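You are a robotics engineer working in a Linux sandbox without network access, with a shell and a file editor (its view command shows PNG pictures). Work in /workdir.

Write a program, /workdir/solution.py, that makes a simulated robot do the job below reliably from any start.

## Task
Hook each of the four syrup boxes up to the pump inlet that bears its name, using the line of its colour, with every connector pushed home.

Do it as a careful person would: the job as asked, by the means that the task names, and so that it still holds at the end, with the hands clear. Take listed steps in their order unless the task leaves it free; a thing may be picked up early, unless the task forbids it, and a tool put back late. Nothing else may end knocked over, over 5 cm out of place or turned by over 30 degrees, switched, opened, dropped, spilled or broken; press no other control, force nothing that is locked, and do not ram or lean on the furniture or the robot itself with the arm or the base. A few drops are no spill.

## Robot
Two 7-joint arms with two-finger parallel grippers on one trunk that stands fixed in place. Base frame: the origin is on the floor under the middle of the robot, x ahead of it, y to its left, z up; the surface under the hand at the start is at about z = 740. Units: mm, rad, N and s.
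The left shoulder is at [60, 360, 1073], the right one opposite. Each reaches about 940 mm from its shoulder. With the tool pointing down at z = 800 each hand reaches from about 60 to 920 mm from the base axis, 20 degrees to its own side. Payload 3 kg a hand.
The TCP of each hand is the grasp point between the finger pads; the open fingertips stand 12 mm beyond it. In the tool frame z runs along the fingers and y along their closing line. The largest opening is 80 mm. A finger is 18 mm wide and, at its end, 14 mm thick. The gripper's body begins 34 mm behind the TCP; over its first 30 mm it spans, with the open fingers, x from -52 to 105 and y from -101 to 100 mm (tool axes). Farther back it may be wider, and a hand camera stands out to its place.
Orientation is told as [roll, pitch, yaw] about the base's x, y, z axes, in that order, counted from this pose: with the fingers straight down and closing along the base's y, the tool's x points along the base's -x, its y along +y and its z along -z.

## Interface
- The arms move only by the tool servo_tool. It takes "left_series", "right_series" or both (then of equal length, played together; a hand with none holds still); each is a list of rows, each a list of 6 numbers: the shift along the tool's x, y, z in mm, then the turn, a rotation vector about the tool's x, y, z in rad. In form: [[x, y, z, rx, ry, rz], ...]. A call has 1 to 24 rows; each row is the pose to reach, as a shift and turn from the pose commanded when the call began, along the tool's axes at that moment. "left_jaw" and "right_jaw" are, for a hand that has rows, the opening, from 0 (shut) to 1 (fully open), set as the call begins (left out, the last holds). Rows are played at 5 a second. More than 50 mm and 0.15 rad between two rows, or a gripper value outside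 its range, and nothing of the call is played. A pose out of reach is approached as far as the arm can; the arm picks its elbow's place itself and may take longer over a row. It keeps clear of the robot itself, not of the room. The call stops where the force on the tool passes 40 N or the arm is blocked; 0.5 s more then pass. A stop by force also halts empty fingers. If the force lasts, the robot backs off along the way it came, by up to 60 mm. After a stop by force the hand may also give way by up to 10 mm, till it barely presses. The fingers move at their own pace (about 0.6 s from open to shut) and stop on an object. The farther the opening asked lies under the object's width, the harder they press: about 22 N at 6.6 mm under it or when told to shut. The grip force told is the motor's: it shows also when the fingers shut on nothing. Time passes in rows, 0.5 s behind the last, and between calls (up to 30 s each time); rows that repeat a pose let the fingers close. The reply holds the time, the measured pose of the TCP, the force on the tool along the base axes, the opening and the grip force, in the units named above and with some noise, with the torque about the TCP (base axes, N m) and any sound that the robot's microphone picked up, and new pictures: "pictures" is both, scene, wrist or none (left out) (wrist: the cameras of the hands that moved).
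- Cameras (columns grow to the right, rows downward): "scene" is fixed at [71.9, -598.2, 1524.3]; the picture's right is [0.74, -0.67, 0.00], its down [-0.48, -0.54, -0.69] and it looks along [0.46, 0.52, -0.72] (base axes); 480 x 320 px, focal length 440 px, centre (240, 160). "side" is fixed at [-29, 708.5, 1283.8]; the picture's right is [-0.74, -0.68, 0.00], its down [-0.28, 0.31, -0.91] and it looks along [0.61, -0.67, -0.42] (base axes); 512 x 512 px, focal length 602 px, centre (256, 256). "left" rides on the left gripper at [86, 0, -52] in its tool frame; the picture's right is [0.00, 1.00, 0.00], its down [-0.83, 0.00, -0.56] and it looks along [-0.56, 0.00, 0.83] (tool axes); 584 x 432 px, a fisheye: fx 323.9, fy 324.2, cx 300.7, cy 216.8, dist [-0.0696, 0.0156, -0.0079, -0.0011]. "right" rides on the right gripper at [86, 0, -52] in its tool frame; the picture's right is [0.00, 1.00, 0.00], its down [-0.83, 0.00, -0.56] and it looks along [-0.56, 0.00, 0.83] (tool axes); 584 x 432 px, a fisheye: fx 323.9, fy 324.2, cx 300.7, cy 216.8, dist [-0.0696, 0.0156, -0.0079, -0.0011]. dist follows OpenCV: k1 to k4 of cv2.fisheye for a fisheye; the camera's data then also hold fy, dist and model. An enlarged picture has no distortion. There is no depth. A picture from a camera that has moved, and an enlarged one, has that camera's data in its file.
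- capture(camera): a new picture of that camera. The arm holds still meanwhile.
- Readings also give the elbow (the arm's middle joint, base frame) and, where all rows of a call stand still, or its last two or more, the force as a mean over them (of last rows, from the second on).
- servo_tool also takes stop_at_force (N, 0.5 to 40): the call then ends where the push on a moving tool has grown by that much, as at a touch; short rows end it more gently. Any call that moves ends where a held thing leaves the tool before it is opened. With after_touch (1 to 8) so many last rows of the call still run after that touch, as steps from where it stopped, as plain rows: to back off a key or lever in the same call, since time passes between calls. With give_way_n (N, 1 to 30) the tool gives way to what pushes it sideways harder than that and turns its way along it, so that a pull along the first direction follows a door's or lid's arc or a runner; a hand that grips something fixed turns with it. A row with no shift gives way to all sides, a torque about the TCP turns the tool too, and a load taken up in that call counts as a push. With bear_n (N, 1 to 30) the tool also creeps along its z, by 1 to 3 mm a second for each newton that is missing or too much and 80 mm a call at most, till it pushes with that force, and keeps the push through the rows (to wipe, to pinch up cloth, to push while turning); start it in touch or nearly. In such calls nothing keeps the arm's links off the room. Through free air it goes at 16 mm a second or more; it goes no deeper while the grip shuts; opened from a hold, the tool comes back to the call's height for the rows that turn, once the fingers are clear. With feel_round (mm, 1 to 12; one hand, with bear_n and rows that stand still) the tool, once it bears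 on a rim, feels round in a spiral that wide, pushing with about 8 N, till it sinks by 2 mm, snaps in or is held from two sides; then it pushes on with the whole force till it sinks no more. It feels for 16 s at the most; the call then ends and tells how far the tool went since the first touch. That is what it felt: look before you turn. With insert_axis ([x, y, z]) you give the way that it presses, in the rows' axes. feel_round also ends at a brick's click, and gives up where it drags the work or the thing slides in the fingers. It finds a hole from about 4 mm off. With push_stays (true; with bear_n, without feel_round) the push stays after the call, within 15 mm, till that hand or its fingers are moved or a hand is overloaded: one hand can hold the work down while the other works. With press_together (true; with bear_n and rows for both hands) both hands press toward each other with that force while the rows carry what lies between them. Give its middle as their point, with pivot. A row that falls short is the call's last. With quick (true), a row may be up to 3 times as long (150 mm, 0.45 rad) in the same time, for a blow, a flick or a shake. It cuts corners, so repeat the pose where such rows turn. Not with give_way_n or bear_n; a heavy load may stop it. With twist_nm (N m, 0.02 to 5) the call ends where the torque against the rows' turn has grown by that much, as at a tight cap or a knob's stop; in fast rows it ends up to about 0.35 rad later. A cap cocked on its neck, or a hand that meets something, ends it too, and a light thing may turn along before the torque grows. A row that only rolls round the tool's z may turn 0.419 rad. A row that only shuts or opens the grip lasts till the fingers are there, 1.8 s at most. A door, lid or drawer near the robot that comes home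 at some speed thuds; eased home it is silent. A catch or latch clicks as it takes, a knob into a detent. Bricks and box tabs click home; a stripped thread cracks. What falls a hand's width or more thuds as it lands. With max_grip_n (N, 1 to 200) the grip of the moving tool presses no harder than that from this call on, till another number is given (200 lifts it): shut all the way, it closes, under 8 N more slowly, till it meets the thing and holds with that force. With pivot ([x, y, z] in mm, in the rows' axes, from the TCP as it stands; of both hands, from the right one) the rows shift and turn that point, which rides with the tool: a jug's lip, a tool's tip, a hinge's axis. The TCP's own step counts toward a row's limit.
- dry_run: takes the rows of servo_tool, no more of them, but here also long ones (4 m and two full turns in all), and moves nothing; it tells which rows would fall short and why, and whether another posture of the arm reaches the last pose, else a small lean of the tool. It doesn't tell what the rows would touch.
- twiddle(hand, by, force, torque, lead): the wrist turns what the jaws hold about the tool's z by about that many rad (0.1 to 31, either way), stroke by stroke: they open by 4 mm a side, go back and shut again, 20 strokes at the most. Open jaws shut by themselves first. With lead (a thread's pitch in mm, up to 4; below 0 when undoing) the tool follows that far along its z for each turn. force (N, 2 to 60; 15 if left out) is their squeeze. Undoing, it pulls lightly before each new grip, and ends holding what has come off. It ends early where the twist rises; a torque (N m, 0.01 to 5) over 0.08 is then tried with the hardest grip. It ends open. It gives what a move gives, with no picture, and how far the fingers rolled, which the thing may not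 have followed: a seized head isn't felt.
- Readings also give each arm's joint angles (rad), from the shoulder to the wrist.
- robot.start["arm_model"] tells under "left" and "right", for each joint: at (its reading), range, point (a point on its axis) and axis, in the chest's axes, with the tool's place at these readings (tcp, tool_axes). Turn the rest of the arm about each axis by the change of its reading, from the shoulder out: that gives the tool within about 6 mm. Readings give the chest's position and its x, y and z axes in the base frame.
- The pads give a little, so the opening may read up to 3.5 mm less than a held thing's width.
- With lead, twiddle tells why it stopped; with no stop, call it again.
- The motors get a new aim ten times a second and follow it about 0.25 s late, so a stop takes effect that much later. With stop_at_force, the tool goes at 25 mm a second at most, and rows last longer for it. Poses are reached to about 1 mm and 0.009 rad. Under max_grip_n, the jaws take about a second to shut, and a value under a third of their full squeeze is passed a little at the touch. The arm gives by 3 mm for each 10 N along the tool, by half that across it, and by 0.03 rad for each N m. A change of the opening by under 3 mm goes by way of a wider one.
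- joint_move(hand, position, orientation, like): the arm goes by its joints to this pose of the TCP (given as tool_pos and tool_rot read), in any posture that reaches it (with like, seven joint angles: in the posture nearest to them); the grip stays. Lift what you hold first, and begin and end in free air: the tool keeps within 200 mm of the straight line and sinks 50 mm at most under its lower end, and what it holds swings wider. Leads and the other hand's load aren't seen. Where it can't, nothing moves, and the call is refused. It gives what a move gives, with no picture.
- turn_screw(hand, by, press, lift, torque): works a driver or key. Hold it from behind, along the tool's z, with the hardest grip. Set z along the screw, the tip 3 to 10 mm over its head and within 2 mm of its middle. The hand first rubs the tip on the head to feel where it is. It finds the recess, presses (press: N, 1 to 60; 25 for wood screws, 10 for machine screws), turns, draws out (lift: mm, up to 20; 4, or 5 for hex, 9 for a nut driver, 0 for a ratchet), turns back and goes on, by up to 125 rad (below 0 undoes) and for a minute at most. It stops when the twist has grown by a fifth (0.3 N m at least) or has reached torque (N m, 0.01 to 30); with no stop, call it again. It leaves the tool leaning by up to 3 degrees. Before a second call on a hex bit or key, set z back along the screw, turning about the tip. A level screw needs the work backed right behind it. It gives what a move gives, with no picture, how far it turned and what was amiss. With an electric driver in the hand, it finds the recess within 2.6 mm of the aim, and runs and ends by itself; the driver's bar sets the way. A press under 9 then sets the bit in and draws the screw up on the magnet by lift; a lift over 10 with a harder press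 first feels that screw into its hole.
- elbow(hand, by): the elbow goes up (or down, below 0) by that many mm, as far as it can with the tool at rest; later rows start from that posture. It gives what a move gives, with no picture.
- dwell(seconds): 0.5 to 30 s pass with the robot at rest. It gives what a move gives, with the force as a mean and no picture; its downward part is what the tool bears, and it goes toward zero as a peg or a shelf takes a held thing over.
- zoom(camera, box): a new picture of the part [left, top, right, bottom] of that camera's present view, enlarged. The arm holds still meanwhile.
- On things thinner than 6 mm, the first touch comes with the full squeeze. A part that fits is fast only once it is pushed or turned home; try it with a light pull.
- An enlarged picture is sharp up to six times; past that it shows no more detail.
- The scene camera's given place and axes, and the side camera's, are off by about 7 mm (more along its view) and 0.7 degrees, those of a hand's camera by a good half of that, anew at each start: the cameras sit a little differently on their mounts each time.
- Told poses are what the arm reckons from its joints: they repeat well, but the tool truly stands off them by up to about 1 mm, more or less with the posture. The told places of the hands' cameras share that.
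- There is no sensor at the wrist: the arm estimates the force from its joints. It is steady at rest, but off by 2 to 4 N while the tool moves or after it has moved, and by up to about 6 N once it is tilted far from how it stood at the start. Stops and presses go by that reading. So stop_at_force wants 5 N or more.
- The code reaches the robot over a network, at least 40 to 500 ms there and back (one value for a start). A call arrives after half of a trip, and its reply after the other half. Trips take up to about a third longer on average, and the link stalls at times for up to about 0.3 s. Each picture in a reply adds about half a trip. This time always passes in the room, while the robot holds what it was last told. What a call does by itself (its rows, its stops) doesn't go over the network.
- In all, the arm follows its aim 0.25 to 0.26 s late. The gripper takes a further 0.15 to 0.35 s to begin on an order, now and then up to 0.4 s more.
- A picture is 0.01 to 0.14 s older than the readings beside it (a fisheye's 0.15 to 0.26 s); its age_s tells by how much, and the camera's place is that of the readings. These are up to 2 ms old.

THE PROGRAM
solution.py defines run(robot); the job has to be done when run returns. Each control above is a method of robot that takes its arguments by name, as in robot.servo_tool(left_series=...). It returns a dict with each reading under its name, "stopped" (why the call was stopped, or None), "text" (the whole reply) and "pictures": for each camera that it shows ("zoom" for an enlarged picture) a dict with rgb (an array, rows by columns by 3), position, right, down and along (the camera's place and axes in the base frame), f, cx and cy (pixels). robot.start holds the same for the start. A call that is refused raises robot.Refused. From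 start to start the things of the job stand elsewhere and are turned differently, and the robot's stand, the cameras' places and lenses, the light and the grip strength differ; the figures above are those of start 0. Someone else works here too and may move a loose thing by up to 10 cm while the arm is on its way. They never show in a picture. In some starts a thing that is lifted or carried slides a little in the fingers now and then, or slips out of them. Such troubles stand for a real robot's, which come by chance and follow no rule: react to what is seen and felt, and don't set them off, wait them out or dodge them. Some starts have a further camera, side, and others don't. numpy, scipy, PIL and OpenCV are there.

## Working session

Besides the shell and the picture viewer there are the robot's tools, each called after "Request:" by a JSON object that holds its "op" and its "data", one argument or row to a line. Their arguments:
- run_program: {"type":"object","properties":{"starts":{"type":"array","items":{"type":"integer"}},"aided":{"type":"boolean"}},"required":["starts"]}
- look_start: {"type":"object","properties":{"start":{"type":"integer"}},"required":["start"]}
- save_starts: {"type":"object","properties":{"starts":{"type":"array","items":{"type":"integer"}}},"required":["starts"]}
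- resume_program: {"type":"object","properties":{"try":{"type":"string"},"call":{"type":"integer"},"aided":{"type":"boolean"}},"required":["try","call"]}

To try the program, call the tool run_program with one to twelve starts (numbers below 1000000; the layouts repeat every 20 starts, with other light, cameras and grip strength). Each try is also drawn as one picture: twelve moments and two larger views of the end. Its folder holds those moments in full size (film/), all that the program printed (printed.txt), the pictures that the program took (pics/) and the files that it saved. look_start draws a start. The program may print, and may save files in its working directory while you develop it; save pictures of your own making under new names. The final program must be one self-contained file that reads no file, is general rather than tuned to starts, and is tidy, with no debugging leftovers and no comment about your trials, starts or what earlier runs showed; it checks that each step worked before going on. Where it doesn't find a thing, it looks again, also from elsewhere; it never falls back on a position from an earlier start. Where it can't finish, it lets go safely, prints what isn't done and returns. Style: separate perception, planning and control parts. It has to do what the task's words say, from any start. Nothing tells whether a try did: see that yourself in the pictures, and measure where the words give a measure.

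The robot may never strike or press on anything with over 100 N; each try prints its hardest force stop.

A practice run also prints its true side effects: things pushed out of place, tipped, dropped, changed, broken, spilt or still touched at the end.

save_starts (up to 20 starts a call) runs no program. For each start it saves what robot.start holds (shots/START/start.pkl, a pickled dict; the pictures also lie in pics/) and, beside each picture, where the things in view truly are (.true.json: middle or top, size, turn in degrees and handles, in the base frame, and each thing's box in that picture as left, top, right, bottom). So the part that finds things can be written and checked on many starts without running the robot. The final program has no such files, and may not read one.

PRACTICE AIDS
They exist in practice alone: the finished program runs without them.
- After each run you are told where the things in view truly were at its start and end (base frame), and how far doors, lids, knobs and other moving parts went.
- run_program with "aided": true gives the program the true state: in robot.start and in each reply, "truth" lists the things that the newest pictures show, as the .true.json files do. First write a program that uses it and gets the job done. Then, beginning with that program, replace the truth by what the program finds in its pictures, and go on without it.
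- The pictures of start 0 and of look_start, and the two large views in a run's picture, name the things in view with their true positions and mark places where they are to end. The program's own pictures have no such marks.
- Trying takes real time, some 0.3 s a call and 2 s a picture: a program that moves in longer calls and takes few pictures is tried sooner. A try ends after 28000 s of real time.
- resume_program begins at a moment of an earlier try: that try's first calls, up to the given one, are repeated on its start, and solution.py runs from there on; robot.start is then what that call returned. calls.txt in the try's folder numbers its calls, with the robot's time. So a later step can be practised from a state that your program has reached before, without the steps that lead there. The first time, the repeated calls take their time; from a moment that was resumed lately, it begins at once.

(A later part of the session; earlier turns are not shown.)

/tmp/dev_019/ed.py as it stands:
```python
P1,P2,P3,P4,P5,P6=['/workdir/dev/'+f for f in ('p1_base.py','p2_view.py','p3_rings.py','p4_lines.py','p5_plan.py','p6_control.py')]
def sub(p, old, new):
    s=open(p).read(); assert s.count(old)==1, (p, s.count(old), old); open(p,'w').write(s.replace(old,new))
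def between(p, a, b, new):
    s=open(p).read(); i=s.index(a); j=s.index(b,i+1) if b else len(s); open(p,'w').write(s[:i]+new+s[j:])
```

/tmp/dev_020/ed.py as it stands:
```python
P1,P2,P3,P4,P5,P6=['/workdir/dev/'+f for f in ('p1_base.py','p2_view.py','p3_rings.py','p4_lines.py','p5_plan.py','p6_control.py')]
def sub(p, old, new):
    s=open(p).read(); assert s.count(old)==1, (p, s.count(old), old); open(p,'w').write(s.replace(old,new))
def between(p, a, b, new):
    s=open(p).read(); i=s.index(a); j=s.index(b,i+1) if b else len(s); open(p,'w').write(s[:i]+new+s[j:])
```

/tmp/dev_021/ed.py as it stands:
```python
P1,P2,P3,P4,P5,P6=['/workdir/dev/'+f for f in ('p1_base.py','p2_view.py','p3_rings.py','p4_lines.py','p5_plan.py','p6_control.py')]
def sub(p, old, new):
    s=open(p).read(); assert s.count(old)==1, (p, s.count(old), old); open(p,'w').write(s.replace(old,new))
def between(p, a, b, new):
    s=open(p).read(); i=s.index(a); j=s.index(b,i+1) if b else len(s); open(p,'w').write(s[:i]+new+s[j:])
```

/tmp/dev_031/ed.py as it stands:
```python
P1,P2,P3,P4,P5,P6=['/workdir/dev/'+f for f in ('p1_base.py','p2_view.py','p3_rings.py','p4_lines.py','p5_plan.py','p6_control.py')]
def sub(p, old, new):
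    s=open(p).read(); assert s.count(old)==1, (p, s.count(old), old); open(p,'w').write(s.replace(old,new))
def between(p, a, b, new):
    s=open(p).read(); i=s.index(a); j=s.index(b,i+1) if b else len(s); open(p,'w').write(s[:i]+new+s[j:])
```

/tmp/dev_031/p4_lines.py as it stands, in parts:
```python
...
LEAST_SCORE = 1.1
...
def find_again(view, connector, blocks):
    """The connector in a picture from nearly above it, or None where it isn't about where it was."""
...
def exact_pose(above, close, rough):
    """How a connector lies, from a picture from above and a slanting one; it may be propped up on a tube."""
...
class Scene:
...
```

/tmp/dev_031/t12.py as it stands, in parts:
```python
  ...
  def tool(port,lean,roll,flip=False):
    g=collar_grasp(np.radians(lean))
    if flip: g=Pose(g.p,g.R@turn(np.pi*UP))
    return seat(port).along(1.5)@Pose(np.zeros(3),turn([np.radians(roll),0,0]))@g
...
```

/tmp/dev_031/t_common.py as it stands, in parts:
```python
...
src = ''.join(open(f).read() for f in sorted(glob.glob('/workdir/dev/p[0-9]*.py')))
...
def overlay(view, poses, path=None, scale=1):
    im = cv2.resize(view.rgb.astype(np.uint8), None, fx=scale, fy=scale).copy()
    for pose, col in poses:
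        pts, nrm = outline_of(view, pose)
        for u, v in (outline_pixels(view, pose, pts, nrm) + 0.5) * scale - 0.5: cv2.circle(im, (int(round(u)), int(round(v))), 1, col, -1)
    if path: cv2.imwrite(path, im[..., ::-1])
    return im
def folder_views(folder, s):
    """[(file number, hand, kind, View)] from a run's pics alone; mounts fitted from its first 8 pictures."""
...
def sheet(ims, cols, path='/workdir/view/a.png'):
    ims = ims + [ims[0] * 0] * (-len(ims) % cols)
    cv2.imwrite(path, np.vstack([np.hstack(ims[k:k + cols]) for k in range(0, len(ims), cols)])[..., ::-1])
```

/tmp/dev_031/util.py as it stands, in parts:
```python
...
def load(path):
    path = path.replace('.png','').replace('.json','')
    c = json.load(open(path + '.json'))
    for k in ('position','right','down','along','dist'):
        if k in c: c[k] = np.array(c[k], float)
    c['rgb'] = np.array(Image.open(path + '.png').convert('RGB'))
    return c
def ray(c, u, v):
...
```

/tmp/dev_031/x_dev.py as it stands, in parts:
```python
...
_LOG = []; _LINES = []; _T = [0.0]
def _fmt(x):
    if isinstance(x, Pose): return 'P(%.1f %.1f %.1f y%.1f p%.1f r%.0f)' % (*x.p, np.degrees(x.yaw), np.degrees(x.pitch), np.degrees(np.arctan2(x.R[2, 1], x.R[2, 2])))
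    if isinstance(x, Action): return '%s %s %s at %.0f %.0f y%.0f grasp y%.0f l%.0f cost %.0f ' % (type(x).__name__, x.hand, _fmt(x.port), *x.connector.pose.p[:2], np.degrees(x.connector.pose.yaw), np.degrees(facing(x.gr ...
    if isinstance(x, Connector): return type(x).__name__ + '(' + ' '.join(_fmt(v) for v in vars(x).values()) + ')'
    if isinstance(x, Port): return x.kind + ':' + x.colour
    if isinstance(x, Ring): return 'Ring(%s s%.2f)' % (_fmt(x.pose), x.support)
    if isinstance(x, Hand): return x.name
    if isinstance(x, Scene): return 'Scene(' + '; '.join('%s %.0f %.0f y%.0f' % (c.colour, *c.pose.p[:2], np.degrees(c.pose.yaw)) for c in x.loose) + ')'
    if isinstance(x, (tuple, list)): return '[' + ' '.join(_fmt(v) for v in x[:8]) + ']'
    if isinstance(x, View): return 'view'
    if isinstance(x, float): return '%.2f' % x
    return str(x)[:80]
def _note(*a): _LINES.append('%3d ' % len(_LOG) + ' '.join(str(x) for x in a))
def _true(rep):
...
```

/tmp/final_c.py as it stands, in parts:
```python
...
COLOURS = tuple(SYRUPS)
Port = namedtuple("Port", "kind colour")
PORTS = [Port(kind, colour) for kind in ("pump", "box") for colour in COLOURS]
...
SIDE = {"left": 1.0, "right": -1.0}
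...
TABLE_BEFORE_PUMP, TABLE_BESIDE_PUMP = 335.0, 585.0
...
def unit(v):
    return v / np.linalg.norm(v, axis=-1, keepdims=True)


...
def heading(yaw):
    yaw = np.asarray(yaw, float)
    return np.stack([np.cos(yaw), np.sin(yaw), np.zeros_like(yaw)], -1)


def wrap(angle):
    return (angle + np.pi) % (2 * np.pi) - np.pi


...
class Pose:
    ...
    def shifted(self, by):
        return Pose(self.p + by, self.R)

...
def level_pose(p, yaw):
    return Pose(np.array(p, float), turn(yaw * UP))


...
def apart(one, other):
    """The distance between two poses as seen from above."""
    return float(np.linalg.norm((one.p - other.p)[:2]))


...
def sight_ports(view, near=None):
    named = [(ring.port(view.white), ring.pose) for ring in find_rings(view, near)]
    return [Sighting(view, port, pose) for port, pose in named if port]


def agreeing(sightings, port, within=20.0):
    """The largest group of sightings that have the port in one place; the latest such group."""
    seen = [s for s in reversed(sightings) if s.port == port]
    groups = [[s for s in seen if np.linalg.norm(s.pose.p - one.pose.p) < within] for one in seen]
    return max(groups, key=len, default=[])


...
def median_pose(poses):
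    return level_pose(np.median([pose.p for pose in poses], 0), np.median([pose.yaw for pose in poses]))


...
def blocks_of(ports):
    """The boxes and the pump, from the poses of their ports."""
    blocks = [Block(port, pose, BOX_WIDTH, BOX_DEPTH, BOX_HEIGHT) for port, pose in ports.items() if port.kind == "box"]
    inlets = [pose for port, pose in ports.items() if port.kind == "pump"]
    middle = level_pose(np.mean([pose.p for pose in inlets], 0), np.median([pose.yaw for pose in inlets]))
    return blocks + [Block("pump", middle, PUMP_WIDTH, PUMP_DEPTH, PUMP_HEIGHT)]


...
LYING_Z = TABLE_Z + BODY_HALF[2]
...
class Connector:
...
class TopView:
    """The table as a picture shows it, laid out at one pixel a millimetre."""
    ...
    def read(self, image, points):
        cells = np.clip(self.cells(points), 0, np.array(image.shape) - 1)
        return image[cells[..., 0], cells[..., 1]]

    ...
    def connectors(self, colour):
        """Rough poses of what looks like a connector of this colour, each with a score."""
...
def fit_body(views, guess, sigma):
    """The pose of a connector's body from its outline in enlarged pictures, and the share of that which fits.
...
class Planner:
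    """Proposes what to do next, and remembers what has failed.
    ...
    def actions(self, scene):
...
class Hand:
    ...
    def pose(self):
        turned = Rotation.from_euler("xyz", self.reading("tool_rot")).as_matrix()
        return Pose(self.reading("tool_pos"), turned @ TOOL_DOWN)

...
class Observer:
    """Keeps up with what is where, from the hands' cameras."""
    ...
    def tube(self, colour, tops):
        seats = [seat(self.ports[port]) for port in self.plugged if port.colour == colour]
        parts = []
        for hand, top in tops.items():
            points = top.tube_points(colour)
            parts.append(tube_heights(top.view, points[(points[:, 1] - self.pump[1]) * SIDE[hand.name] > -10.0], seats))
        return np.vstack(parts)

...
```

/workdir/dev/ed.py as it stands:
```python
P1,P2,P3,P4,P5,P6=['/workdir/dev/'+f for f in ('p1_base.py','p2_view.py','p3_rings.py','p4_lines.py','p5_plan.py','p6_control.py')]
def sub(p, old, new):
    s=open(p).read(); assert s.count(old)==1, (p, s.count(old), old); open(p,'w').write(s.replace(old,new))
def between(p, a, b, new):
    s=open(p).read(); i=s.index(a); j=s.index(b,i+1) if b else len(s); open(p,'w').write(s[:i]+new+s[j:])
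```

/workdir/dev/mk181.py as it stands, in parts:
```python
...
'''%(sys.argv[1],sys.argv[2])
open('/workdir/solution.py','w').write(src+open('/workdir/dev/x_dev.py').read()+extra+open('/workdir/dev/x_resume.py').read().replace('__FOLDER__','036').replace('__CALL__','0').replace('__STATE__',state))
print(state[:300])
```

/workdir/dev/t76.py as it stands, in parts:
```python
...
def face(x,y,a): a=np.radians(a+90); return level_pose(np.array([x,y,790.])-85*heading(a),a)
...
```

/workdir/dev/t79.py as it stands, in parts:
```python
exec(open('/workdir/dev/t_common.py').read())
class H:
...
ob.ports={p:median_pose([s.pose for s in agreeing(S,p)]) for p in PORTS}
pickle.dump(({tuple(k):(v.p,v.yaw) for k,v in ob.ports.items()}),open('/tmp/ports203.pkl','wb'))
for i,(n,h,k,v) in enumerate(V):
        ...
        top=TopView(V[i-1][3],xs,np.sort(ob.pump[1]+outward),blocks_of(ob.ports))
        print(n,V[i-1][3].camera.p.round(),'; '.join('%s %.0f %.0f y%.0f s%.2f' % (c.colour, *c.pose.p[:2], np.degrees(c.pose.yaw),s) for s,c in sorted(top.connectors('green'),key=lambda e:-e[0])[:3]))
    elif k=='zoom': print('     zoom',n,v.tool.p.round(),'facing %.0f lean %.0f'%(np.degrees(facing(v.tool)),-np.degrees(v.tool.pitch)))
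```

View /workdir/runs/040_start203/film.png

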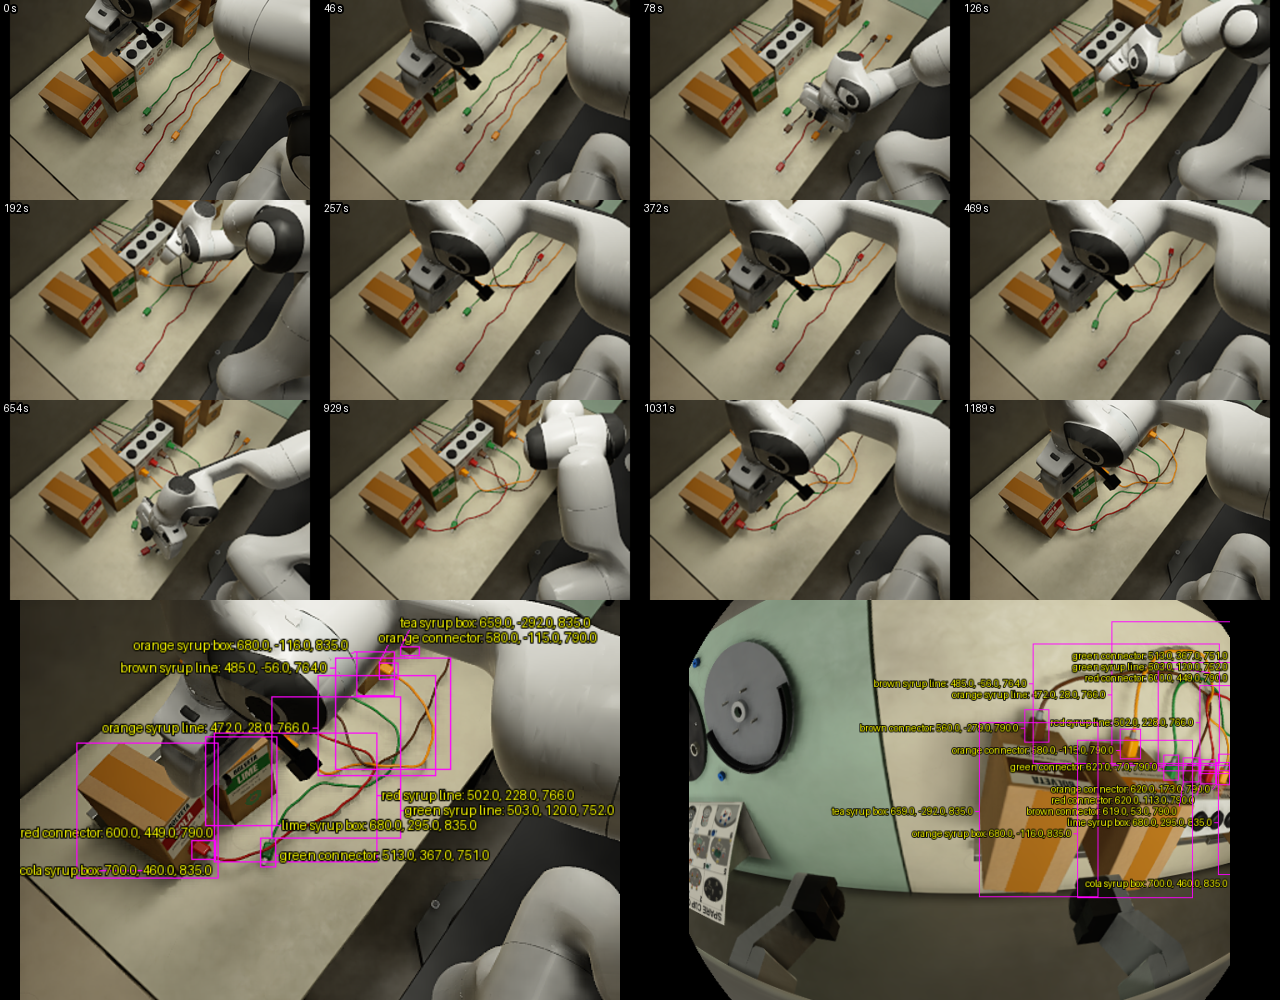

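```bash
cd /workdir/dev; cat p4_lines.py
```

```text
# ---- Lines ---------------------------------------------------------------------------

LYING_Z = TABLE_Z + BODY_HALF[2]
LEAST_SCORE = 1.1


@dataclass(eq=False)
class Connector:
    colour: str
    pose: Pose


def line_colours(rgb, white):
    """For each pixel the index of the line's colour that it shows, or -1."""
    hue, purity, depth = hue_purity_depth(rgb, white)
    warm = (hue > -45) & (hue < 100)
    kinds = {"green": (hue >= 100) & (purity > 0.3), "brown": warm & (purity > 0.16) & (purity <= 0.62),
             "red": (hue > -45) & (hue < 30) & (purity > 0.62), "orange": warm & (hue >= 30) & (purity > 0.62)}
    return np.select([kinds[colour] & (depth > 0.25) for colour in COLOURS], range(len(COLOURS)), -1)


class TopView:
    """The table as a picture shows it, laid out at one pixel a millimetre."""

    def __init__(self, view, xs, ys, blocks):
        self.view = view
        self.points = grid_of(xs, ys, LYING_Z)[:, :, 0]
        self.origin = self.points[0, 0, :2]
        pixels = view.project(self.points)
        hidden = np.zeros(pixels.shape[:2], np.uint8)
        for block in blocks:
            shadow = self.cells(view.at_height(corners_of(block, 3.0), LYING_Z))
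            cv2.fillConvexPoly(hidden, cv2.convexHull(shadow[:, ::-1].astype(np.int32)), 1)
        seen = view.shows(pixels) & view.past_hand(self.points) & (hidden == 0)
        rgb = cv2.GaussianBlur(view.sample(pixels), (0, 0), 0.7)
        coarse = np.where(seen[..., None], rgb, view.white)[::4, ::4].astype(np.uint8)
        ground = cv2.resize(cv2.medianBlur(coarse, 17), rgb.shape[1::-1])
        self.colours = np.where(seen, line_colours(rgb, ground), -1)

    def cells(self, points):
        return np.rint(points[..., :2] - self.origin).astype(int)

    def read(self, image, points):
        cells = np.clip(self.cells(points), 0, np.array(image.shape) - 1)
        return image[cells[..., 0], cells[..., 1]]

    def tube_points(self, colour):
        mask = (self.colours == COLOURS.index(colour)).astype(np.uint8)
        return self.points[cv2.morphologyEx(mask, cv2.MORPH_OPEN, np.ones((4, 4))) > 0]

    def connectors(self, colour):
        """Rough poses of what looks like a connector of this colour, each with a score."""
        mask = (self.colours == COLOURS.index(colour)).astype(np.uint8)
        glare = binary_fill_holes(mask) & (cv2.morphologyEx(mask, cv2.MORPH_CLOSE, np.ones((17, 17))) > 0)
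        mask = (glare | (mask > 0)).astype(np.float32)
        filled = cv2.GaussianBlur(mask, (0, 0), 7.0)
        peaks = np.argwhere((filled == cv2.dilate(filled, np.ones((31, 31)))) & (filled > 0.55))
        body = grid_of(np.arange(-14.0, 15, 4), np.arange(-9.0, 10, 3), 0.0)
        flanks = grid_of(np.arange(-12.0, 13, 4), [-18.0, 18.0], 0.0)
        tail = grid_of(np.arange(-46.0, -32, 2), [-1.0, 1.0], 0.0)
        collar = grid_of([-26.0, -24.0], [-2.0, 2.0], 0.0)
        found = []
        for peak in peaks[np.argsort(-filled[tuple(peaks.T)])[:8]]:
            poses = [level_pose(self.points[tuple(peak)], yaw) for yaw in np.radians(np.arange(0, 360, 3))]
            shares = [[self.read(mask, pose.to_world(part)).mean() for part in (body, flanks, tail, collar)]
                      for pose in poses]
            scores = np.array(shares) @ [1.5, -1.0, 1.0, -0.5]
            scores = (2 * scores + np.roll(scores, 1) + np.roll(scores, -1)) / 4
            found.append((scores.max(), Connector(colour, poses[int(np.argmax(scores))])))
        return found


def outline_of(view, pose):
    """Points of the body's sharp core whose rounding makes its outline, and their outward ways in the picture."""
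    core = np.array(list(product((-1, 1), repeat=3))) * BODY_CORE
    pixels = view.project(pose.to_world(core))
    hull = cv2.convexHull(pixels.astype(np.float32), returnPoints=False)[:, 0]
    edges = pixels[np.roll(hull, -1)] - pixels[hull]
    outward = unit(edges[:, ::-1] * [1, -1])
    outward *= np.sign(np.sum(outward * (pixels[hull] - pixels.mean(0))))
    scale = view.mm_per_pixel(pose.p)
    points, normals = [], []
    for i, j, edge, normal, before in zip(hull, np.roll(hull, -1), edges, outward, np.roll(outward, 1, 0)):
        corner = np.linspace(0.0, 1.0, 2 + int(np.linalg.norm(normal - before) * BODY_ROUNDING))[1:-1]
        side = np.linspace(0.0, 1.0, 2 + int(np.linalg.norm(edge) * scale / 1.2))
        points += [core[i]] * len(corner) + [core[i] + share * (core[j] - core[i]) for share in side]
        normals += [unit(before + share * (normal - before)) for share in corner] + [normal] * len(side)
    points, normals = np.array(points), np.array(normals)
    rim = outline_pixels(view, pose, points, normals)
    keep = view.shows(rim, 6)
    spigot, collar = (BODY_HALF[0], SPIGOT_END, SPIGOT_RADIUS), (-BODY_HALF[0], COLLAR_END - 12, COLLAR_RADIUS)
    for start, end, radius in (spigot, collar):
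        axis = view.project(pose.to_world(np.outer(np.linspace(start, end, 12), [1, 0, 0])))
        keep &= np.linalg.norm(rim[:, None] - axis, axis=-1).min(1) * scale > radius + 1.0
    return points[keep], normals[keep]


def outline_pixels(view, pose, points, normals):
    world = pose.to_world(points)
    return view.project(world) + normals * BODY_ROUNDING * view.focal[0] / view.camera.to_local(world)[:, 2:]


def body_pixels(view, pose):
    points = grid_of(np.arange(-13.0, 14, 2), np.arange(-9.0, 10, 2), 4.0).reshape(-1, 3)
    return view.sample(view.project(pose.to_world(points)))


def outline_edges(view, pose, reach):
    """Where the body's colour ends near the outline that `pose` gives it, and how many points were tried."""
    points, normals = outline_of(view, pose)
    rim = outline_pixels(view, pose, points, normals)
    offsets = np.linspace(-reach, reach, 25) / view.mm_per_pixel(pose.p)
    if len(points) < 20:
        return points[:0], normals[:0], rim[:0], 20
    inside = chroma(body_pixels(view, pose), view.white)
    own = unit(np.linalg.norm(inside, axis=1) @ inside + 1e-9)
    colours = chroma(view.sample(rim[:, None] + offsets[:, None] * normals[:, None], view.smoothed), view.white)
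    alike = colours @ own
    unlike = np.linalg.norm(colours - alike[..., None] * own, axis=-1)
    plain = 0.5 * max(np.median(alike.max(1)), 0.3)
    place, height = step_along(-np.clip((alike - 2.0 * np.maximum(unlike - 0.15, 0)) / plain, 0, 1), offsets)
    good = height > 0.4
    return points[good], normals[good], (rim + place[:, None] * normals)[good], len(points)


def fit_body(views, guess, sigma):
    """The pose of a connector's body from its outline in enlarged pictures, and the share of that which fits.

    `sigma` tells how far the height, the pitch and the roll may be from those of the guess. The first
    of two pictures may be off sideways by a little.
    """
    def posed(x, view=None):
        return tilted_pose(x[:3] + np.r_[x[6:], 0.0] * (view is views[0] and len(views) > 1), *x[3:6])

    def gaps(x):
        return np.concatenate([np.sum((outline_pixels(view, posed(x, view), points, normals) - edge) * normals, 1)
                               * view.mm_per_pixel(x[:3]) for view, (points, normals, edge, _) in zip(views, matches)])

    def misfit(x):
        gap = gaps(x)
        damped = np.sign(gap) * np.sqrt(np.log1p((gap / scale) ** 2)) * scale
        return np.r_[damped / 0.5, (x - start) / np.r_[20.0, 20.0, sigma[0], 0.5, sigma[1:], 0.6, 0.6]]

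    x = start = np.r_[guess.p, guess.yaw, guess.pitch, np.arctan2(guess.R[2, 1], guess.R[2, 2]), 0.0, 0.0]
    for reach in (6.0, 4.0, 2.5, 1.5):
        matches, scale = [outline_edges(view, posed(x, view), reach) for view in views], 0.3 * reach
        x = least_squares(misfit, x, x_scale=[1, 1, 1, 0.05, 0.05, 0.05, 1, 1], max_nfev=15).x
    return posed(x), np.sum(np.abs(gaps(x)) < 0.6) / sum(match[-1] for match in matches)


def resting_height(pose):
    """The height at which a body so turned touches the table."""
    return TABLE_Z + BODY_ROUNDING + np.abs(pose.R[2]) @ (BODY_HALF - BODY_ROUNDING)


def shows_colour(view, pose, colour):
    return np.mean(line_colours(body_pixels(view, pose), view.white) == COLOURS.index(colour)) > 0.3


def shows_ring(view, pose, colour):
    rgb = view.sample(view.project(pose.to_world(circle(14.5, np.arange(24) * np.pi / 12))))
    return np.mean(line_colours(rgb, view.white) == COLOURS.index(colour)) > 0.5


def find_again(view, connector, blocks):
    """The connector in a picture from nearly above it, or None where it isn't about where it was."""
    xs, ys = (centre + np.arange(-80.0, 81.0) for centre in connector.pose.p[:2])
    found = [(score, guess) for score, guess in TopView(view, xs, ys, blocks).connectors(connector.colour)
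             if score > LEAST_SCORE and apart(guess.pose, connector.pose) < 25.0]
    if not found:
        return None
    guess = max(found, key=lambda entry: entry[0])[1]
    pose, support = fit_body([view], guess.pose, (0.02, 0.001, 0.3))
    return Connector(guess.colour, level_pose(pose.p, pose.yaw)) if support > 0.4 else None


def exact_pose(above, close, rough):
    """How a connector lies, from a picture from above and a slanting one; it may be propped up on a tube."""
    best, most = rough, 0.45
    for rise, roll in product((0.0, 5.0, 12.0, 20.0), (0.0, 0.5, -0.5)):
        if most < 0.8:
            guess = tilted_pose(above.at_height(rough.p, LYING_Z + rise), rough.yaw, 0.0, roll)
            pose, support = fit_body([above, close], guess, (5.0, 0.15, 0.3))
            if support > most and pose.p[2] > resting_height(pose) - 3.5:
                best, most = pose, support + 0.03
    if best is not rough and best.p[2] < LYING_Z + 2.5:
        flat, support = fit_body([above, close], level_pose([*best.p[:2], LYING_Z], best.yaw), (0.02, 0.001, 0.001))
        if support > most - 0.25:
            return flat
    return at_height(best, max(best.p[2], resting_height(best)))


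def face_depth(view, face):
    """By how much a port's face is deeper than supposed: from above, its ring shows on both sides of the connector."""
    depths, asides = np.arange(-4.0, 4.1, 0.2), np.outer([-1, 1], [14.5, 16.0, 17.5, 22.5, 24.0, 25.5]).ravel()
    colours = log_colour(view.sample(view.project(face.to_world(grid_of(depths, asides, 0.0)))))
    ring, backing = np.moveaxis(colours.reshape(-1, 2, 2, 3, 3).mean(3), 2, 0)
    contrast = cv2.GaussianBlur(np.linalg.norm(ring - backing, axis=-1), (1, 0), 0, sigmaY=3.0)
    return depths[np.argmax(contrast.min(1))]


def gap_to_seat(view, port, face, roll):
    """How far a port's connector stands out from its seat in a picture from above, or None where that doesn't show."""
    guesses = [seat(face, roll + twist).along(-out) for out in (1.0, 7.0) for twist in (-0.3, 0.0, 0.3)]
    pose, support = max((fit_body([view], guess, (0.3, 0.02, 0.3)) for guess in guesses), key=lambda fit: fit[1])
    deep, aside, _ = seat(face).to_local(pose.p)
    if support > 0.4 and abs(aside) < 6.0 and shows_colour(view, pose, port.colour):
        return face_depth(view, face.shifted(aside * face.R[:, 1])) - deep
    return None


def tube_heights(view, points, seats):
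    """Puts points of a tube where they are on their lines of sight: it hangs from its plugged ends."""
    levels = np.arange(PORT_Z, TABLE_Z + TUBE_RADIUS, -4.2)
    placed = view.at_height(points, levels[-1])
    collars = np.reshape([pose.along(COLLAR_END).p[:2] for pose in seats], (-1, 1, 2))
    for z in levels[-2::-1]:
        trial = view.at_height(points, z)
        distance = np.linalg.norm(trial[:, :2] - collars, axis=-1).min(0, initial=np.inf)
        raised = hanging_height(distance) >= z - 2.1
        placed[raised] = trial[raised]
    return placed


def hanging_height(distance):
    """Height of a tube at this distance from its plugged end."""
    share = np.clip(distance / 150.0, 0.0, 1.0)
    return PORT_Z - (PORT_Z - TABLE_Z - TUBE_RADIUS) * share * share * (3 - 2 * share)


@dataclass
class Scene:
    ports: dict
    plugged: set
    propped: list
    loose: list
    tubes: dict
    area: np.ndarray
```

```bash
cd /workdir/dev; cat > t80.py <<'E'
exec(open('/workdir/dev/t_common.py').read())
V={n:v for n,h,k,v in folder_views('040_start203',203)}
ports={Port(*k):level_pose(*v) for k,v in pickle.load(open('/tmp/ports203.pkl','rb')).items()}
ims=[]
for n in (297,301,327,332,478,512):
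    im=cv2.resize(V[n].rgb.astype(np.uint8),(440,440)); cv2.putText(im,str(n),(5,20),0,0.7,(0,0,255),2); ims.append(im)
for n,(x,y,a) in ((478,(506,372,120)),(512,(518,363,108))):
    v=V[n]; c=Connector('green',level_pose([x,y,LYING_Z],np.radians(a)))
    xs, ys = (centre + np.arange(-80.0, 81.0) for centre in c.pose.p[:2])
    top=TopView(v,xs,ys,blocks_of(ports))
    for s,g in top.connectors('green'):
        p,sup=fit_body([v],g.pose,(0.02,0.001,0.3)); print(n,'score %.2f'%s,g.pose.p,np.degrees(g.pose.yaw).round(),'fit',p.p,np.degrees(p.yaw).round(),'support %.2f'%sup)
    pal=np.array([[0,200,0],[110,60,20],[220,0,0],[255,160,0],[230,230,230]],np.uint8)
    ims.append(cv2.resize(pal[top.colours],(440,440),interpolation=0))
sheet(ims,4)
E
timeout 200 python3 t80.py; awk '$1>=268 && $1<=305 {printf "%s:%s:%s  ", $1,$2,substr($4,1,5)} END {print ""}' ../runs/040_start203/calls.txt; sed -n 1,106p p2_view.py | grep -n "def \|class "
```

```text
478 score 1.13 [520. 367. 751.] 108.0 fit [519.5  363.14 751.  ] 96.0 support 0.21
512 score 1.21 [521. 367. 751.] 108.0 fit [520.37 364.29 751.  ] 98.0 support 0.17
268:592.1:servo  269:592.6:dry_r  270:603.0:servo  271:603.9:dry_r  272:615.6:servo  273:618.1:servo  274:619.7:servo  275:621.8:servo  276:621.9:dry_r  277:630.5:servo  278:630.6:dry_r  279:633.6:servo  280:636.1:joint  281:637.6:servo  282:637.7:captu  283:637.9:captu  284:639.3:dry_r  285:642.9:servo  286:643.0:zoom  287:643.4:dry_r  288:645.4:servo  289:654.0:servo  290:654.2:zoom  291:657.1:servo  292:658.0:servo  293:658.9:servo  294:660.4:servo  295:661.8:servo  296:663.6:servo  297:665.2:servo  298:665.7:dry_r  299:680.8:servo  300:680.9:zoom  301:684.4:servo  302:685.2:servo  303:686.1:servo  304:703.7:servo  305:704.9:servo  
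6:class View:
9:    def __init__(self, picture, tool, mount=np.zeros(6), white=None, opening=80.0):
20:    def mounted(self, mount):
24:    def smoothed(self):
27:    def project(self, points):
36:    def shows(self, pixels, border=2):
44:    def sample(self, pixels, image=None):
52:    def mm_per_pixel(self, point):
55:    def at_height(self, points, z):
60:    def past_hand(self, points):
70:def table_colour(view):
75:def log_colour(rgb):
79:def chroma(rgb, white):
85:def hue_purity_depth(rgb, white):
93:def step_along(profiles, offsets):
```

View /workdir/view/a.png

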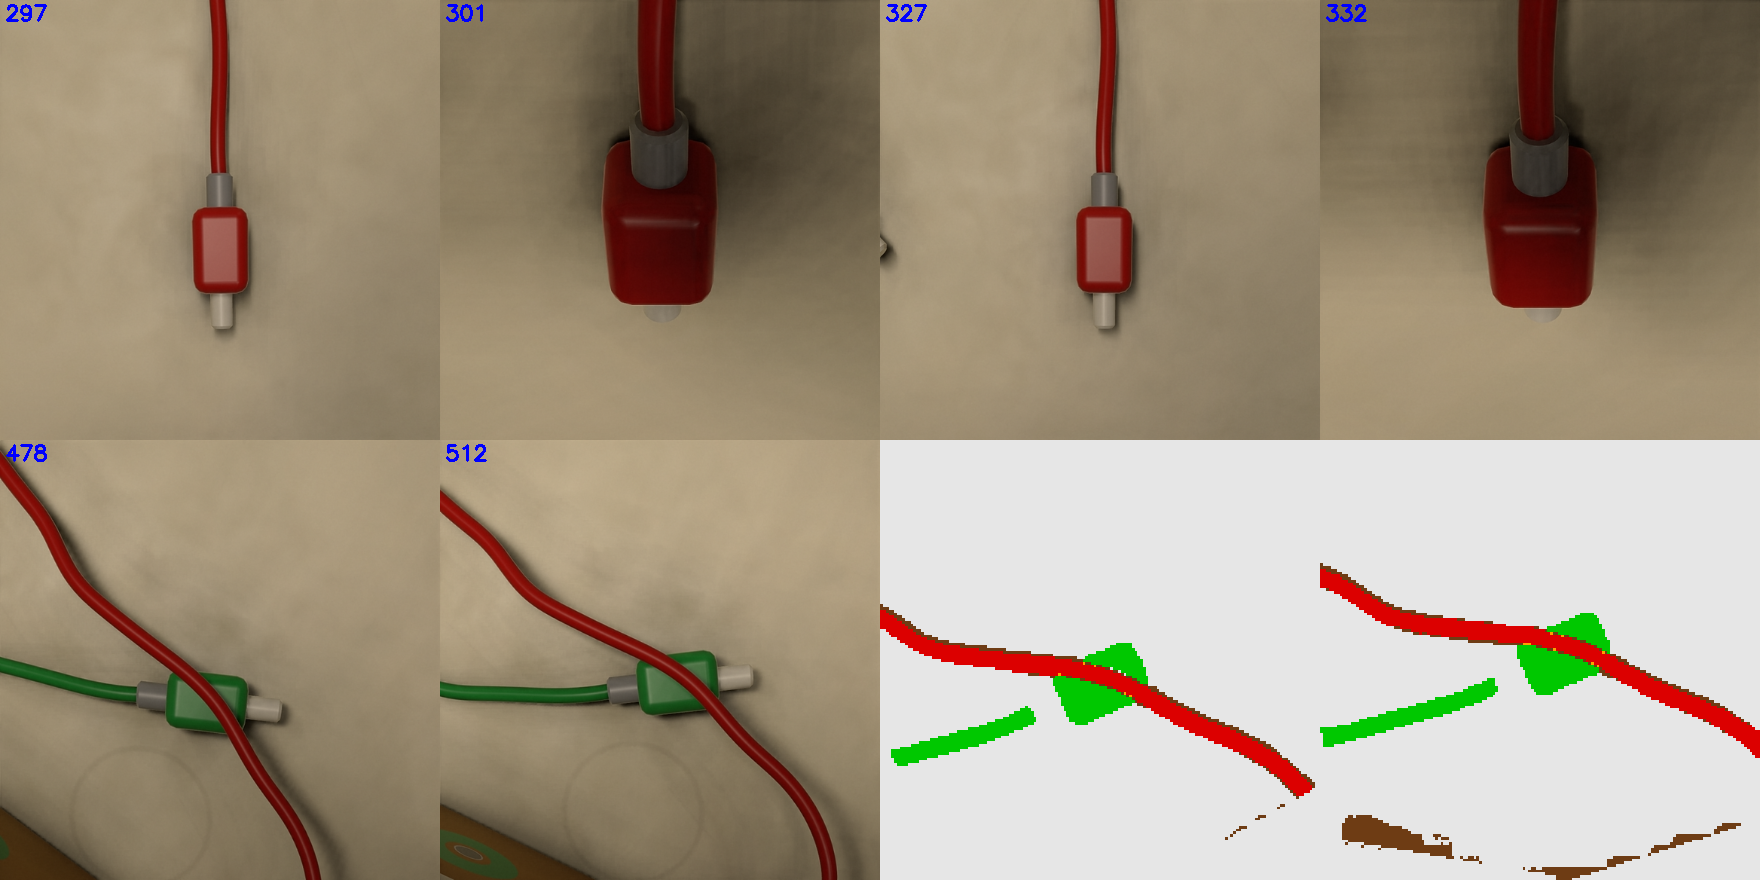

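```bash
cd /workdir/dev; cp p4_lines.py /tmp/p4_c.py; python3 - <<'E'
exec(open('ed.py').read())
sub(P4,'''        """Rough poses of what looks like a connector of this colour, each with a score."""
        mask = (self.colours == COLOURS.index(colour)).astype(np.uint8)
        glare = binary_fill_holes(mask) & (cv2.morphologyEx(mask, cv2.MORPH_CLOSE, np.ones((17, 17))) > 0)
        mask = (glare | (mask > 0)).astype(np.float32)
''','''        """Rough poses of what looks like a connector of this colour, each with a score; a tube may lie across it."""
        mask = (self.colours == COLOURS.index(colour)).astype(np.uint8)
        glare = binary_fill_holes(mask) & (cv2.morphologyEx(mask, cv2.MORPH_CLOSE, np.ones((17, 17))) > 0)
        thick = cv2.morphologyEx(mask, cv2.MORPH_OPEN, np.ones((5, 5)))
        crossed = (self.colours >= 0) & (cv2.morphologyEx(thick, cv2.MORPH_CLOSE, np.ones((15, 15))) > 0)
        mask = (glare | crossed | (mask > 0)).astype(np.float32)
''')
E
timeout 100 python3 t80.py
cat > t81.py <<'E'
exec(open('/workdir/dev/t_common.py').read())
old={}; exec(compile(src.replace('glare | crossed |','glare |'),'old','exec'),old)
plain=old['TopView'].connectors
t0=time.time(); tot=0
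for f in sys.argv[1:]:
    s=int(f.split('start')[1]); V=folder_views(f,s)
    S=[x for n,h,k,v in V[:8] for x in sight_ports(v)]
    try: ports={p:median_pose([x.pose for x in agreeing(S,p)]) for p in PORTS}
    except Exception: continue
    pump=blocks_of(ports)[-1].face.p
    L=[(n,h,v) for n,h,k,v in V[8:] if k!='zoom' and v.camera.p[2]>1160]
    for n,h,v in (L[::3] if s!=203 else L[-22::2]):
        top=TopView(v,pump[0]+np.arange(-TABLE_BEFORE_PUMP,100.0),np.sort(pump[1]+SIDE[h]*np.arange(-70.0,TABLE_BESIDE_PUMP)),blocks_of(ports)); tot+=1
        for c in COLOURS:
            A=[(x,g) for x,g in plain(top,c) if x>0.9]; B=[(x,g) for x,g in top.connectors(c) if x>LEAST_SCORE]
            for x,g in B:
                m=[(y,o) for y,o in A if apart(o.pose,g.pose)<14]
                y,o=max(m,key=lambda e:e[0]) if m else (0,None)
                if abs(x-y)>0.2: print(f[-3:],n,h,c,'%.0f %.0f y%.0f'%(*g.pose.p[:2],np.degrees(g.pose.yaw)),'score %.2f -> %.2f'%(y,x),flush=True)
            for y,o in A:
                if y>LEAST_SCORE and not any(apart(o.pose,g.pose)<14 for x,g in B): print(f[-3:],n,h,c,'LOST %.0f %.0f s%.2f'%(*o.pose.p[:2],y),flush=True)
    if time.time()-t0>130: break
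print('pictures',tot)
E
(timeout 200 python3 t81.py 040_start203 040_start217 040_start206 040_start204 036_start174 036_start176 > /tmp/a1.txt 2>&1 & timeout 200 python3 t81.py 040_start201 040_start202 040_start208 040_start212 036_start173 036_start189 > /tmp/a2.txt 2>&1; wait); cat /tmp/a1.txt /tmp/a2.txt
```

```text
478 score 1.84 [517. 371. 751.] 111.0 fit [513.07 366.85 751.  ] 76.0 support 0.07
512 score 1.91 [518. 371. 751.] 111.0 fit [515.78 373.74 751.  ] 114.0 support 0.24
203 396 left green 517 363 y108 score 1.40 -> 1.83
203 474 left green 511 368 y114 score 1.31 -> 2.16
203 483 left green 510 368 y117 score 1.34 -> 2.21
203 489 left green 515 367 y111 score 1.30 -> 2.08
203 517 left green 510 368 y117 score 1.38 -> 2.15
203 523 left green 514 368 y111 score 1.26 -> 2.23
203 548 left green 511 368 y117 score 0.00 -> 2.08
203 548 left red 564 71 y9 score 0.00 -> 1.15
203 587 left green 510 370 y117 score 1.43 -> 2.06
217 98 right brown 366 61 y-99 score 0.00 -> 1.35
217 245 left red 331 267 y90 score 2.37 -> 2.15
217 376 right red 505 152 y-96 score 0.94 -> 1.38
217 444 left brown 316 37 y90 score 0.00 -> 1.13
217 586 right brown 268 152 y-102 score 0.00 -> 1.48
217 586 right red 504 152 y-93 score 0.00 -> 1.27
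217 643 left red LOST 199 46 s1.17
217 672 right brown 295 152 y-111 score 0.00 -> 1.52
217 672 right red 506 152 y-93 score 1.00 -> 1.20
206 170 left orange 373 -34 y-129 score 1.33 -> 1.57
204 167 left red 253 344 y96 score 2.42 -> 2.21
174 191 right orange 463 104 y60 score 1.48 -> 1.70
174 299 right red 557 101 y24 score 0.00 -> 1.11
pictures 53
201 42 left red 332 300 y90 score 2.41 -> 2.19
201 166 left brown 433 66 y18 score 1.37 -> 1.61
201 166 left brown LOST 406 73 s1.63
201 595 right brown 397 94 y42 score 0.00 -> 1.50
202 41 left red 364 197 y90 score 2.49 -> 2.27
202 171 left red 250 24 y66 score 0.00 -> 1.77
202 171 left orange 250 -51 y-66 score 1.29 -> 1.69
202 215 right brown 469 3 y-75 score 0.00 -> 1.24
202 215 right orange 449 3 y-117 score 1.39 -> 1.65
202 431 right red 452 -33 y-24 score 0.00 -> 1.27
208 269 left orange 451 -86 y-96 score 0.00 -> 1.35
208 373 left orange 443 -86 y87 score 0.00 -> 1.27
208 413 right red 546 48 y-39 score 0.00 -> 1.73
212 308 right red 507 3 y-90 score 0.00 -> 1.23
212 400 right red 506 3 y27 score 0.00 -> 1.17
173 43 left red 284 262 y93 score 2.34 -> 2.13
173 275 left orange 321 -37 y87 score 0.00 -> 1.36
173 316 right brown 408 39 y30 score 0.00 -> 1.38
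173 423 right brown 414 27 y-165 score 0.00 -> 1.42
173 423 right red 506 103 y-93 score 0.00 -> 1.23
pictures 47
```

```bash
cd /workdir/dev; cp /tmp/p4_c.py p4_lines.py; python3 - <<'E'
exec(open('ed.py').read())
sub(P4,'''    own = unit(np.linalg.norm(inside, axis=1) @ inside + 1e-9)
''','''    uncrossed = unit(inside + 1e-9) @ unit(np.median(inside, 0) + 1e-9) > 0.5
    own = unit(uncrossed * np.linalg.norm(inside, axis=1) @ inside + 1e-9)
''')
sub(P4,'''    """The connector in a picture from nearly above it, or None where it isn't about where it was."""
''','''    """The connector in a picture from nearly above it, or None where it isn't about where it was.

    Under another tube its colour's middle is off its own, so its outline is then sought round about.
    """
''')
sub(P4,'''    pose, support = fit_body([view], guess.pose, (0.02, 0.001, 0.3))
    return''','''    pose, support = fit_body([view], guess.pose, (0.02, 0.001, 0.3))
    if support <= 0.4:
        starts = [guess.pose.shifted(6.0 * heading(way)) for way in np.arange(8) * np.pi / 4]
        pose, support = max((fit_body([view], start, (0.02, 0.001, 0.3)) for start in starts), key=lambda fit: fit[1])
    return''')
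E
cat > t82.py <<'E'
exec(open('/workdir/dev/t_common.py').read())
old={}; exec(compile(src.replace(open('/workdir/dev/p4_lines.py').read(),open('/tmp/p4_c.py').read()),'old','exec'),old)
t0=time.time(); D=[]
for f in sys.argv[1:]:
    s=int(f.split('start')[1]); V=folder_views(f,s)
    S=[x for n,h,k,v in V[:8] for x in sight_ports(v)]
    ports={p:median_pose([x.pose for x in agreeing(S,p)]) for p in PORTS}
    Z=[(n,v) for n,h,k,v in V if k=='zoom']
    for i,(n,v) in enumerate(Z):
        if abs(v.tool.p[2]-987)>6: continue
        c=v.camera; ray=np.array(v.picture['along']); p=c.p+ray*(LYING_Z-c.p[2])/ray[2]
        for col in COLOURS:
            con=Connector(col,level_pose(p,0.0))
            a,b=old['find_again'](v,con,blocks_of(ports)),find_again(v,con,blocks_of(ports))
            if bool(a)!=bool(b): print(f[-3:],n,col,'old',a and a.pose.p,'new',b and (b.pose.p,np.degrees(b.pose.yaw).round()),flush=True)
            elif a:
                d=[apart(a.pose,b.pose),abs(np.degrees(wrap(a.pose.yaw-b.pose.yaw)))]
                if i+1<len(Z) and Z[i+1][1].tool.p[2]<852 and apart(Z[i+1][1].tool,a.pose)<50:
                    e,g=old['exact_pose'](v,Z[i+1][1],a.pose),exact_pose(v,Z[i+1][1],b.pose); d+=[np.linalg.norm(e.p-g.p),abs(np.degrees(wrap(e.yaw-g.yaw)))]
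                    D.append(d)
                if max(d)>0.3: print(f[-3:],n,col,np.array(d),flush=True)
    if time.time()-t0>70: break
print(len(D),'pairs; largest change',np.max(D,0))
E
(timeout 170 python3 t82.py 040_start203 040_start217 040_start206 040_start204 > /tmp/a1.txt 2>&1 & timeout 170 python3 t82.py 040_start201 040_start202 040_start208 040_start212 > /tmp/a2.txt 2>&1; wait); cat /tmp/a1.txt /tmp/a2.txt
```

```text
Traceback (most recent call last):
  File "/workdir/dev/t82.py", line 23, in <module>
    print(len(D),'pairs; largest change',np.max(D,0))
                                         ~~~~~~^^^^^
ValueError: zero-size array to reduction operation maximum which has no identity
Traceback (most recent call last):
  File "/workdir/dev/t82.py", line 23, in <module>
    print(len(D),'pairs; largest change',np.max(D,0))
                                         ~~~~~~^^^^^
ValueError: zero-size array to reduction operation maximum which has no identity
```

```bash
cd /workdir/dev; python3 - <<'E'
exec(open('ed.py').read())
sub('t82.py',"ray=np.array(v.picture['along']);","P=v.picture; H,W=v.rgb.shape[:2]; ray=np.array(P['along'])+np.array(P['right'])*(W/2-P['cx'])/P['f']+np.array(P['down'])*(H/2-P['cy'])/P['f'];")
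sub('t82.py',"time.time()-t0>70","time.time()-t0>45")
E
(timeout 120 python3 t82.py 040_start203 040_start217 040_start206 040_start204 > /tmp/a1.txt 2>&1 & timeout 120 python3 t82.py 040_start201 040_start202 040_start208 040_start212 > /tmp/a2.txt 2>&1; wait); cat /tmp/a1.txt /tmp/a2.txt
```

```text
203 478 green old None new (array([514.55, 372.32, 751.  ]), np.float64(113.0))
203 512 green old None new (array([516.81, 369.77, 751.  ]), np.float64(113.0))
31 pairs; largest change [0. 0. 0. 0.]
201 431 brown [ 0.    0.   16.66  1.94]
26 pairs; largest change [ 0.    0.   16.66  1.94]
```

```bash
cd /workdir/dev; cat > t83.py <<'E'
exec(open('/workdir/dev/t_common.py').read())
x=open('/workdir/dev/x_dev.py').read(); exec(x[x.index('def _fmt'):x.index('def _note')])
from itertools import islice
old={}; exec(compile(src.replace(open('/workdir/dev/p4_lines.py').read(),open('/tmp/p4_c.py').read()),'old','exec'),old)
def load(f,s):
    V=folder_views(f,s); S=[x for n,h,k,v in V[:8] for x in sight_ports(v)]
    return V,{p:median_pose([x.pose for x in agreeing(S,p)]) for p in PORTS}
if sys.argv[1]=='a':
    V,ports=load('040_start201',201); Z=[(n,h,v) for n,h,k,v in V if k=='zoom']; i=[n for n,h,v in Z].index(431); v,w=Z[i][2],Z[i+1][2]
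    P=v.picture; H,W=v.rgb.shape[:2]; ray=np.array(P['along'])+np.array(P['right'])*(W/2-P['cx'])/P['f']+np.array(P['down'])*(H/2-P['cy'])/P['f']; p=v.camera.p+ray*(LYING_Z-v.camera.p[2])/ray[2]
    a=find_again(v,Connector('brown',level_pose(p,0.0)),blocks_of(ports)); e,g=old['exact_pose'](v,w,a.pose),exact_pose(v,w,a.pose)
    print(Z[i][1],_fmt(a.pose),'old',e.p,e.pitch,'new',_fmt(g))
    sheet([overlay(u,[(e,(255,0,0)),(g,(0,0,255))]) for u in (v,w)],2)
else:
    V,ports=load('040_start203',203)
    class Hd:
        def __init__(s,n): s.name=n
    hands=[Hd('left'),Hd('right')]; ob=Observer(hands); ob.ports=ports; ob.plugged={p:None for p in PORTS if p!=Port('box','green')}
    D={n:v for n,h,k,v in V}; views={hands[0]:D[474],hands[1]:D[475]}
    xs, outward = ob.pump[0] + np.arange(-TABLE_BEFORE_PUMP, 100.0), np.arange(-70.0, TABLE_BESIDE_PUMP)
    tops={h:TopView(v,xs,np.sort(ob.pump[1]+SIDE[h.name]*outward),blocks_of(ob.ports)) for h,v in views.items()}
    sc=Scene(ports,set(ob.plugged),[],[Connector('green',level_pose([513.4,366,LYING_Z],np.radians(113)))],{k:ob.tube(k,tops) for k in COLOURS},np.array([[364,-360],[635,533.]]))
    for a in islice(Planner().actions(sc),9): print(_fmt(a))
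E
(timeout 60 python3 t83.py a & timeout 60 python3 t83.py b > /tmp/a2.txt 2>&1; wait); cat /tmp/a2.txt
```

```text
right P(364.1 -308.7 751.0 y-132.7 p0.0 r0) old [ 360.34 -303.52  766.57] 0.009399697429346519 new P(364.0 -308.2 751.0 y-133.3 p-0.0 r0)
Shift left box:green at 513 366 y113 grasp y-90 l-0 cost 64 goal 401 366 f38 l-0
Shift left box:green at 513 366 y113 grasp y-80 l10 cost 89 goal 415 332 f41 l10
Shift left box:green at 513 366 y113 grasp y-90 l10 cost 89 goal 415 332 f41 l10
Shift right box:green at 513 366 y113 grasp y-70 l33 cost 125 goal 394 328 f42 l33
Shift right box:green at 513 366 y113 grasp y-80 l33 cost 132 goal 394 328 f42 l33
Shift right box:green at 513 366 y113 grasp y-90 l33 cost 142 goal 394 328 f42 l33
Drag left box:green at 513 366 y113 grasp y-150 l11 cost 60 goal 497 240 f-37 l11
Drag left box:green at 513 366 y113 grasp y-120 l-0 cost 82 goal 405 76 f-7 l-0
Drag left box:green at 513 366 y113 grasp y-117 l-0 cost 87 goal 387 67 f-4 l-0
```

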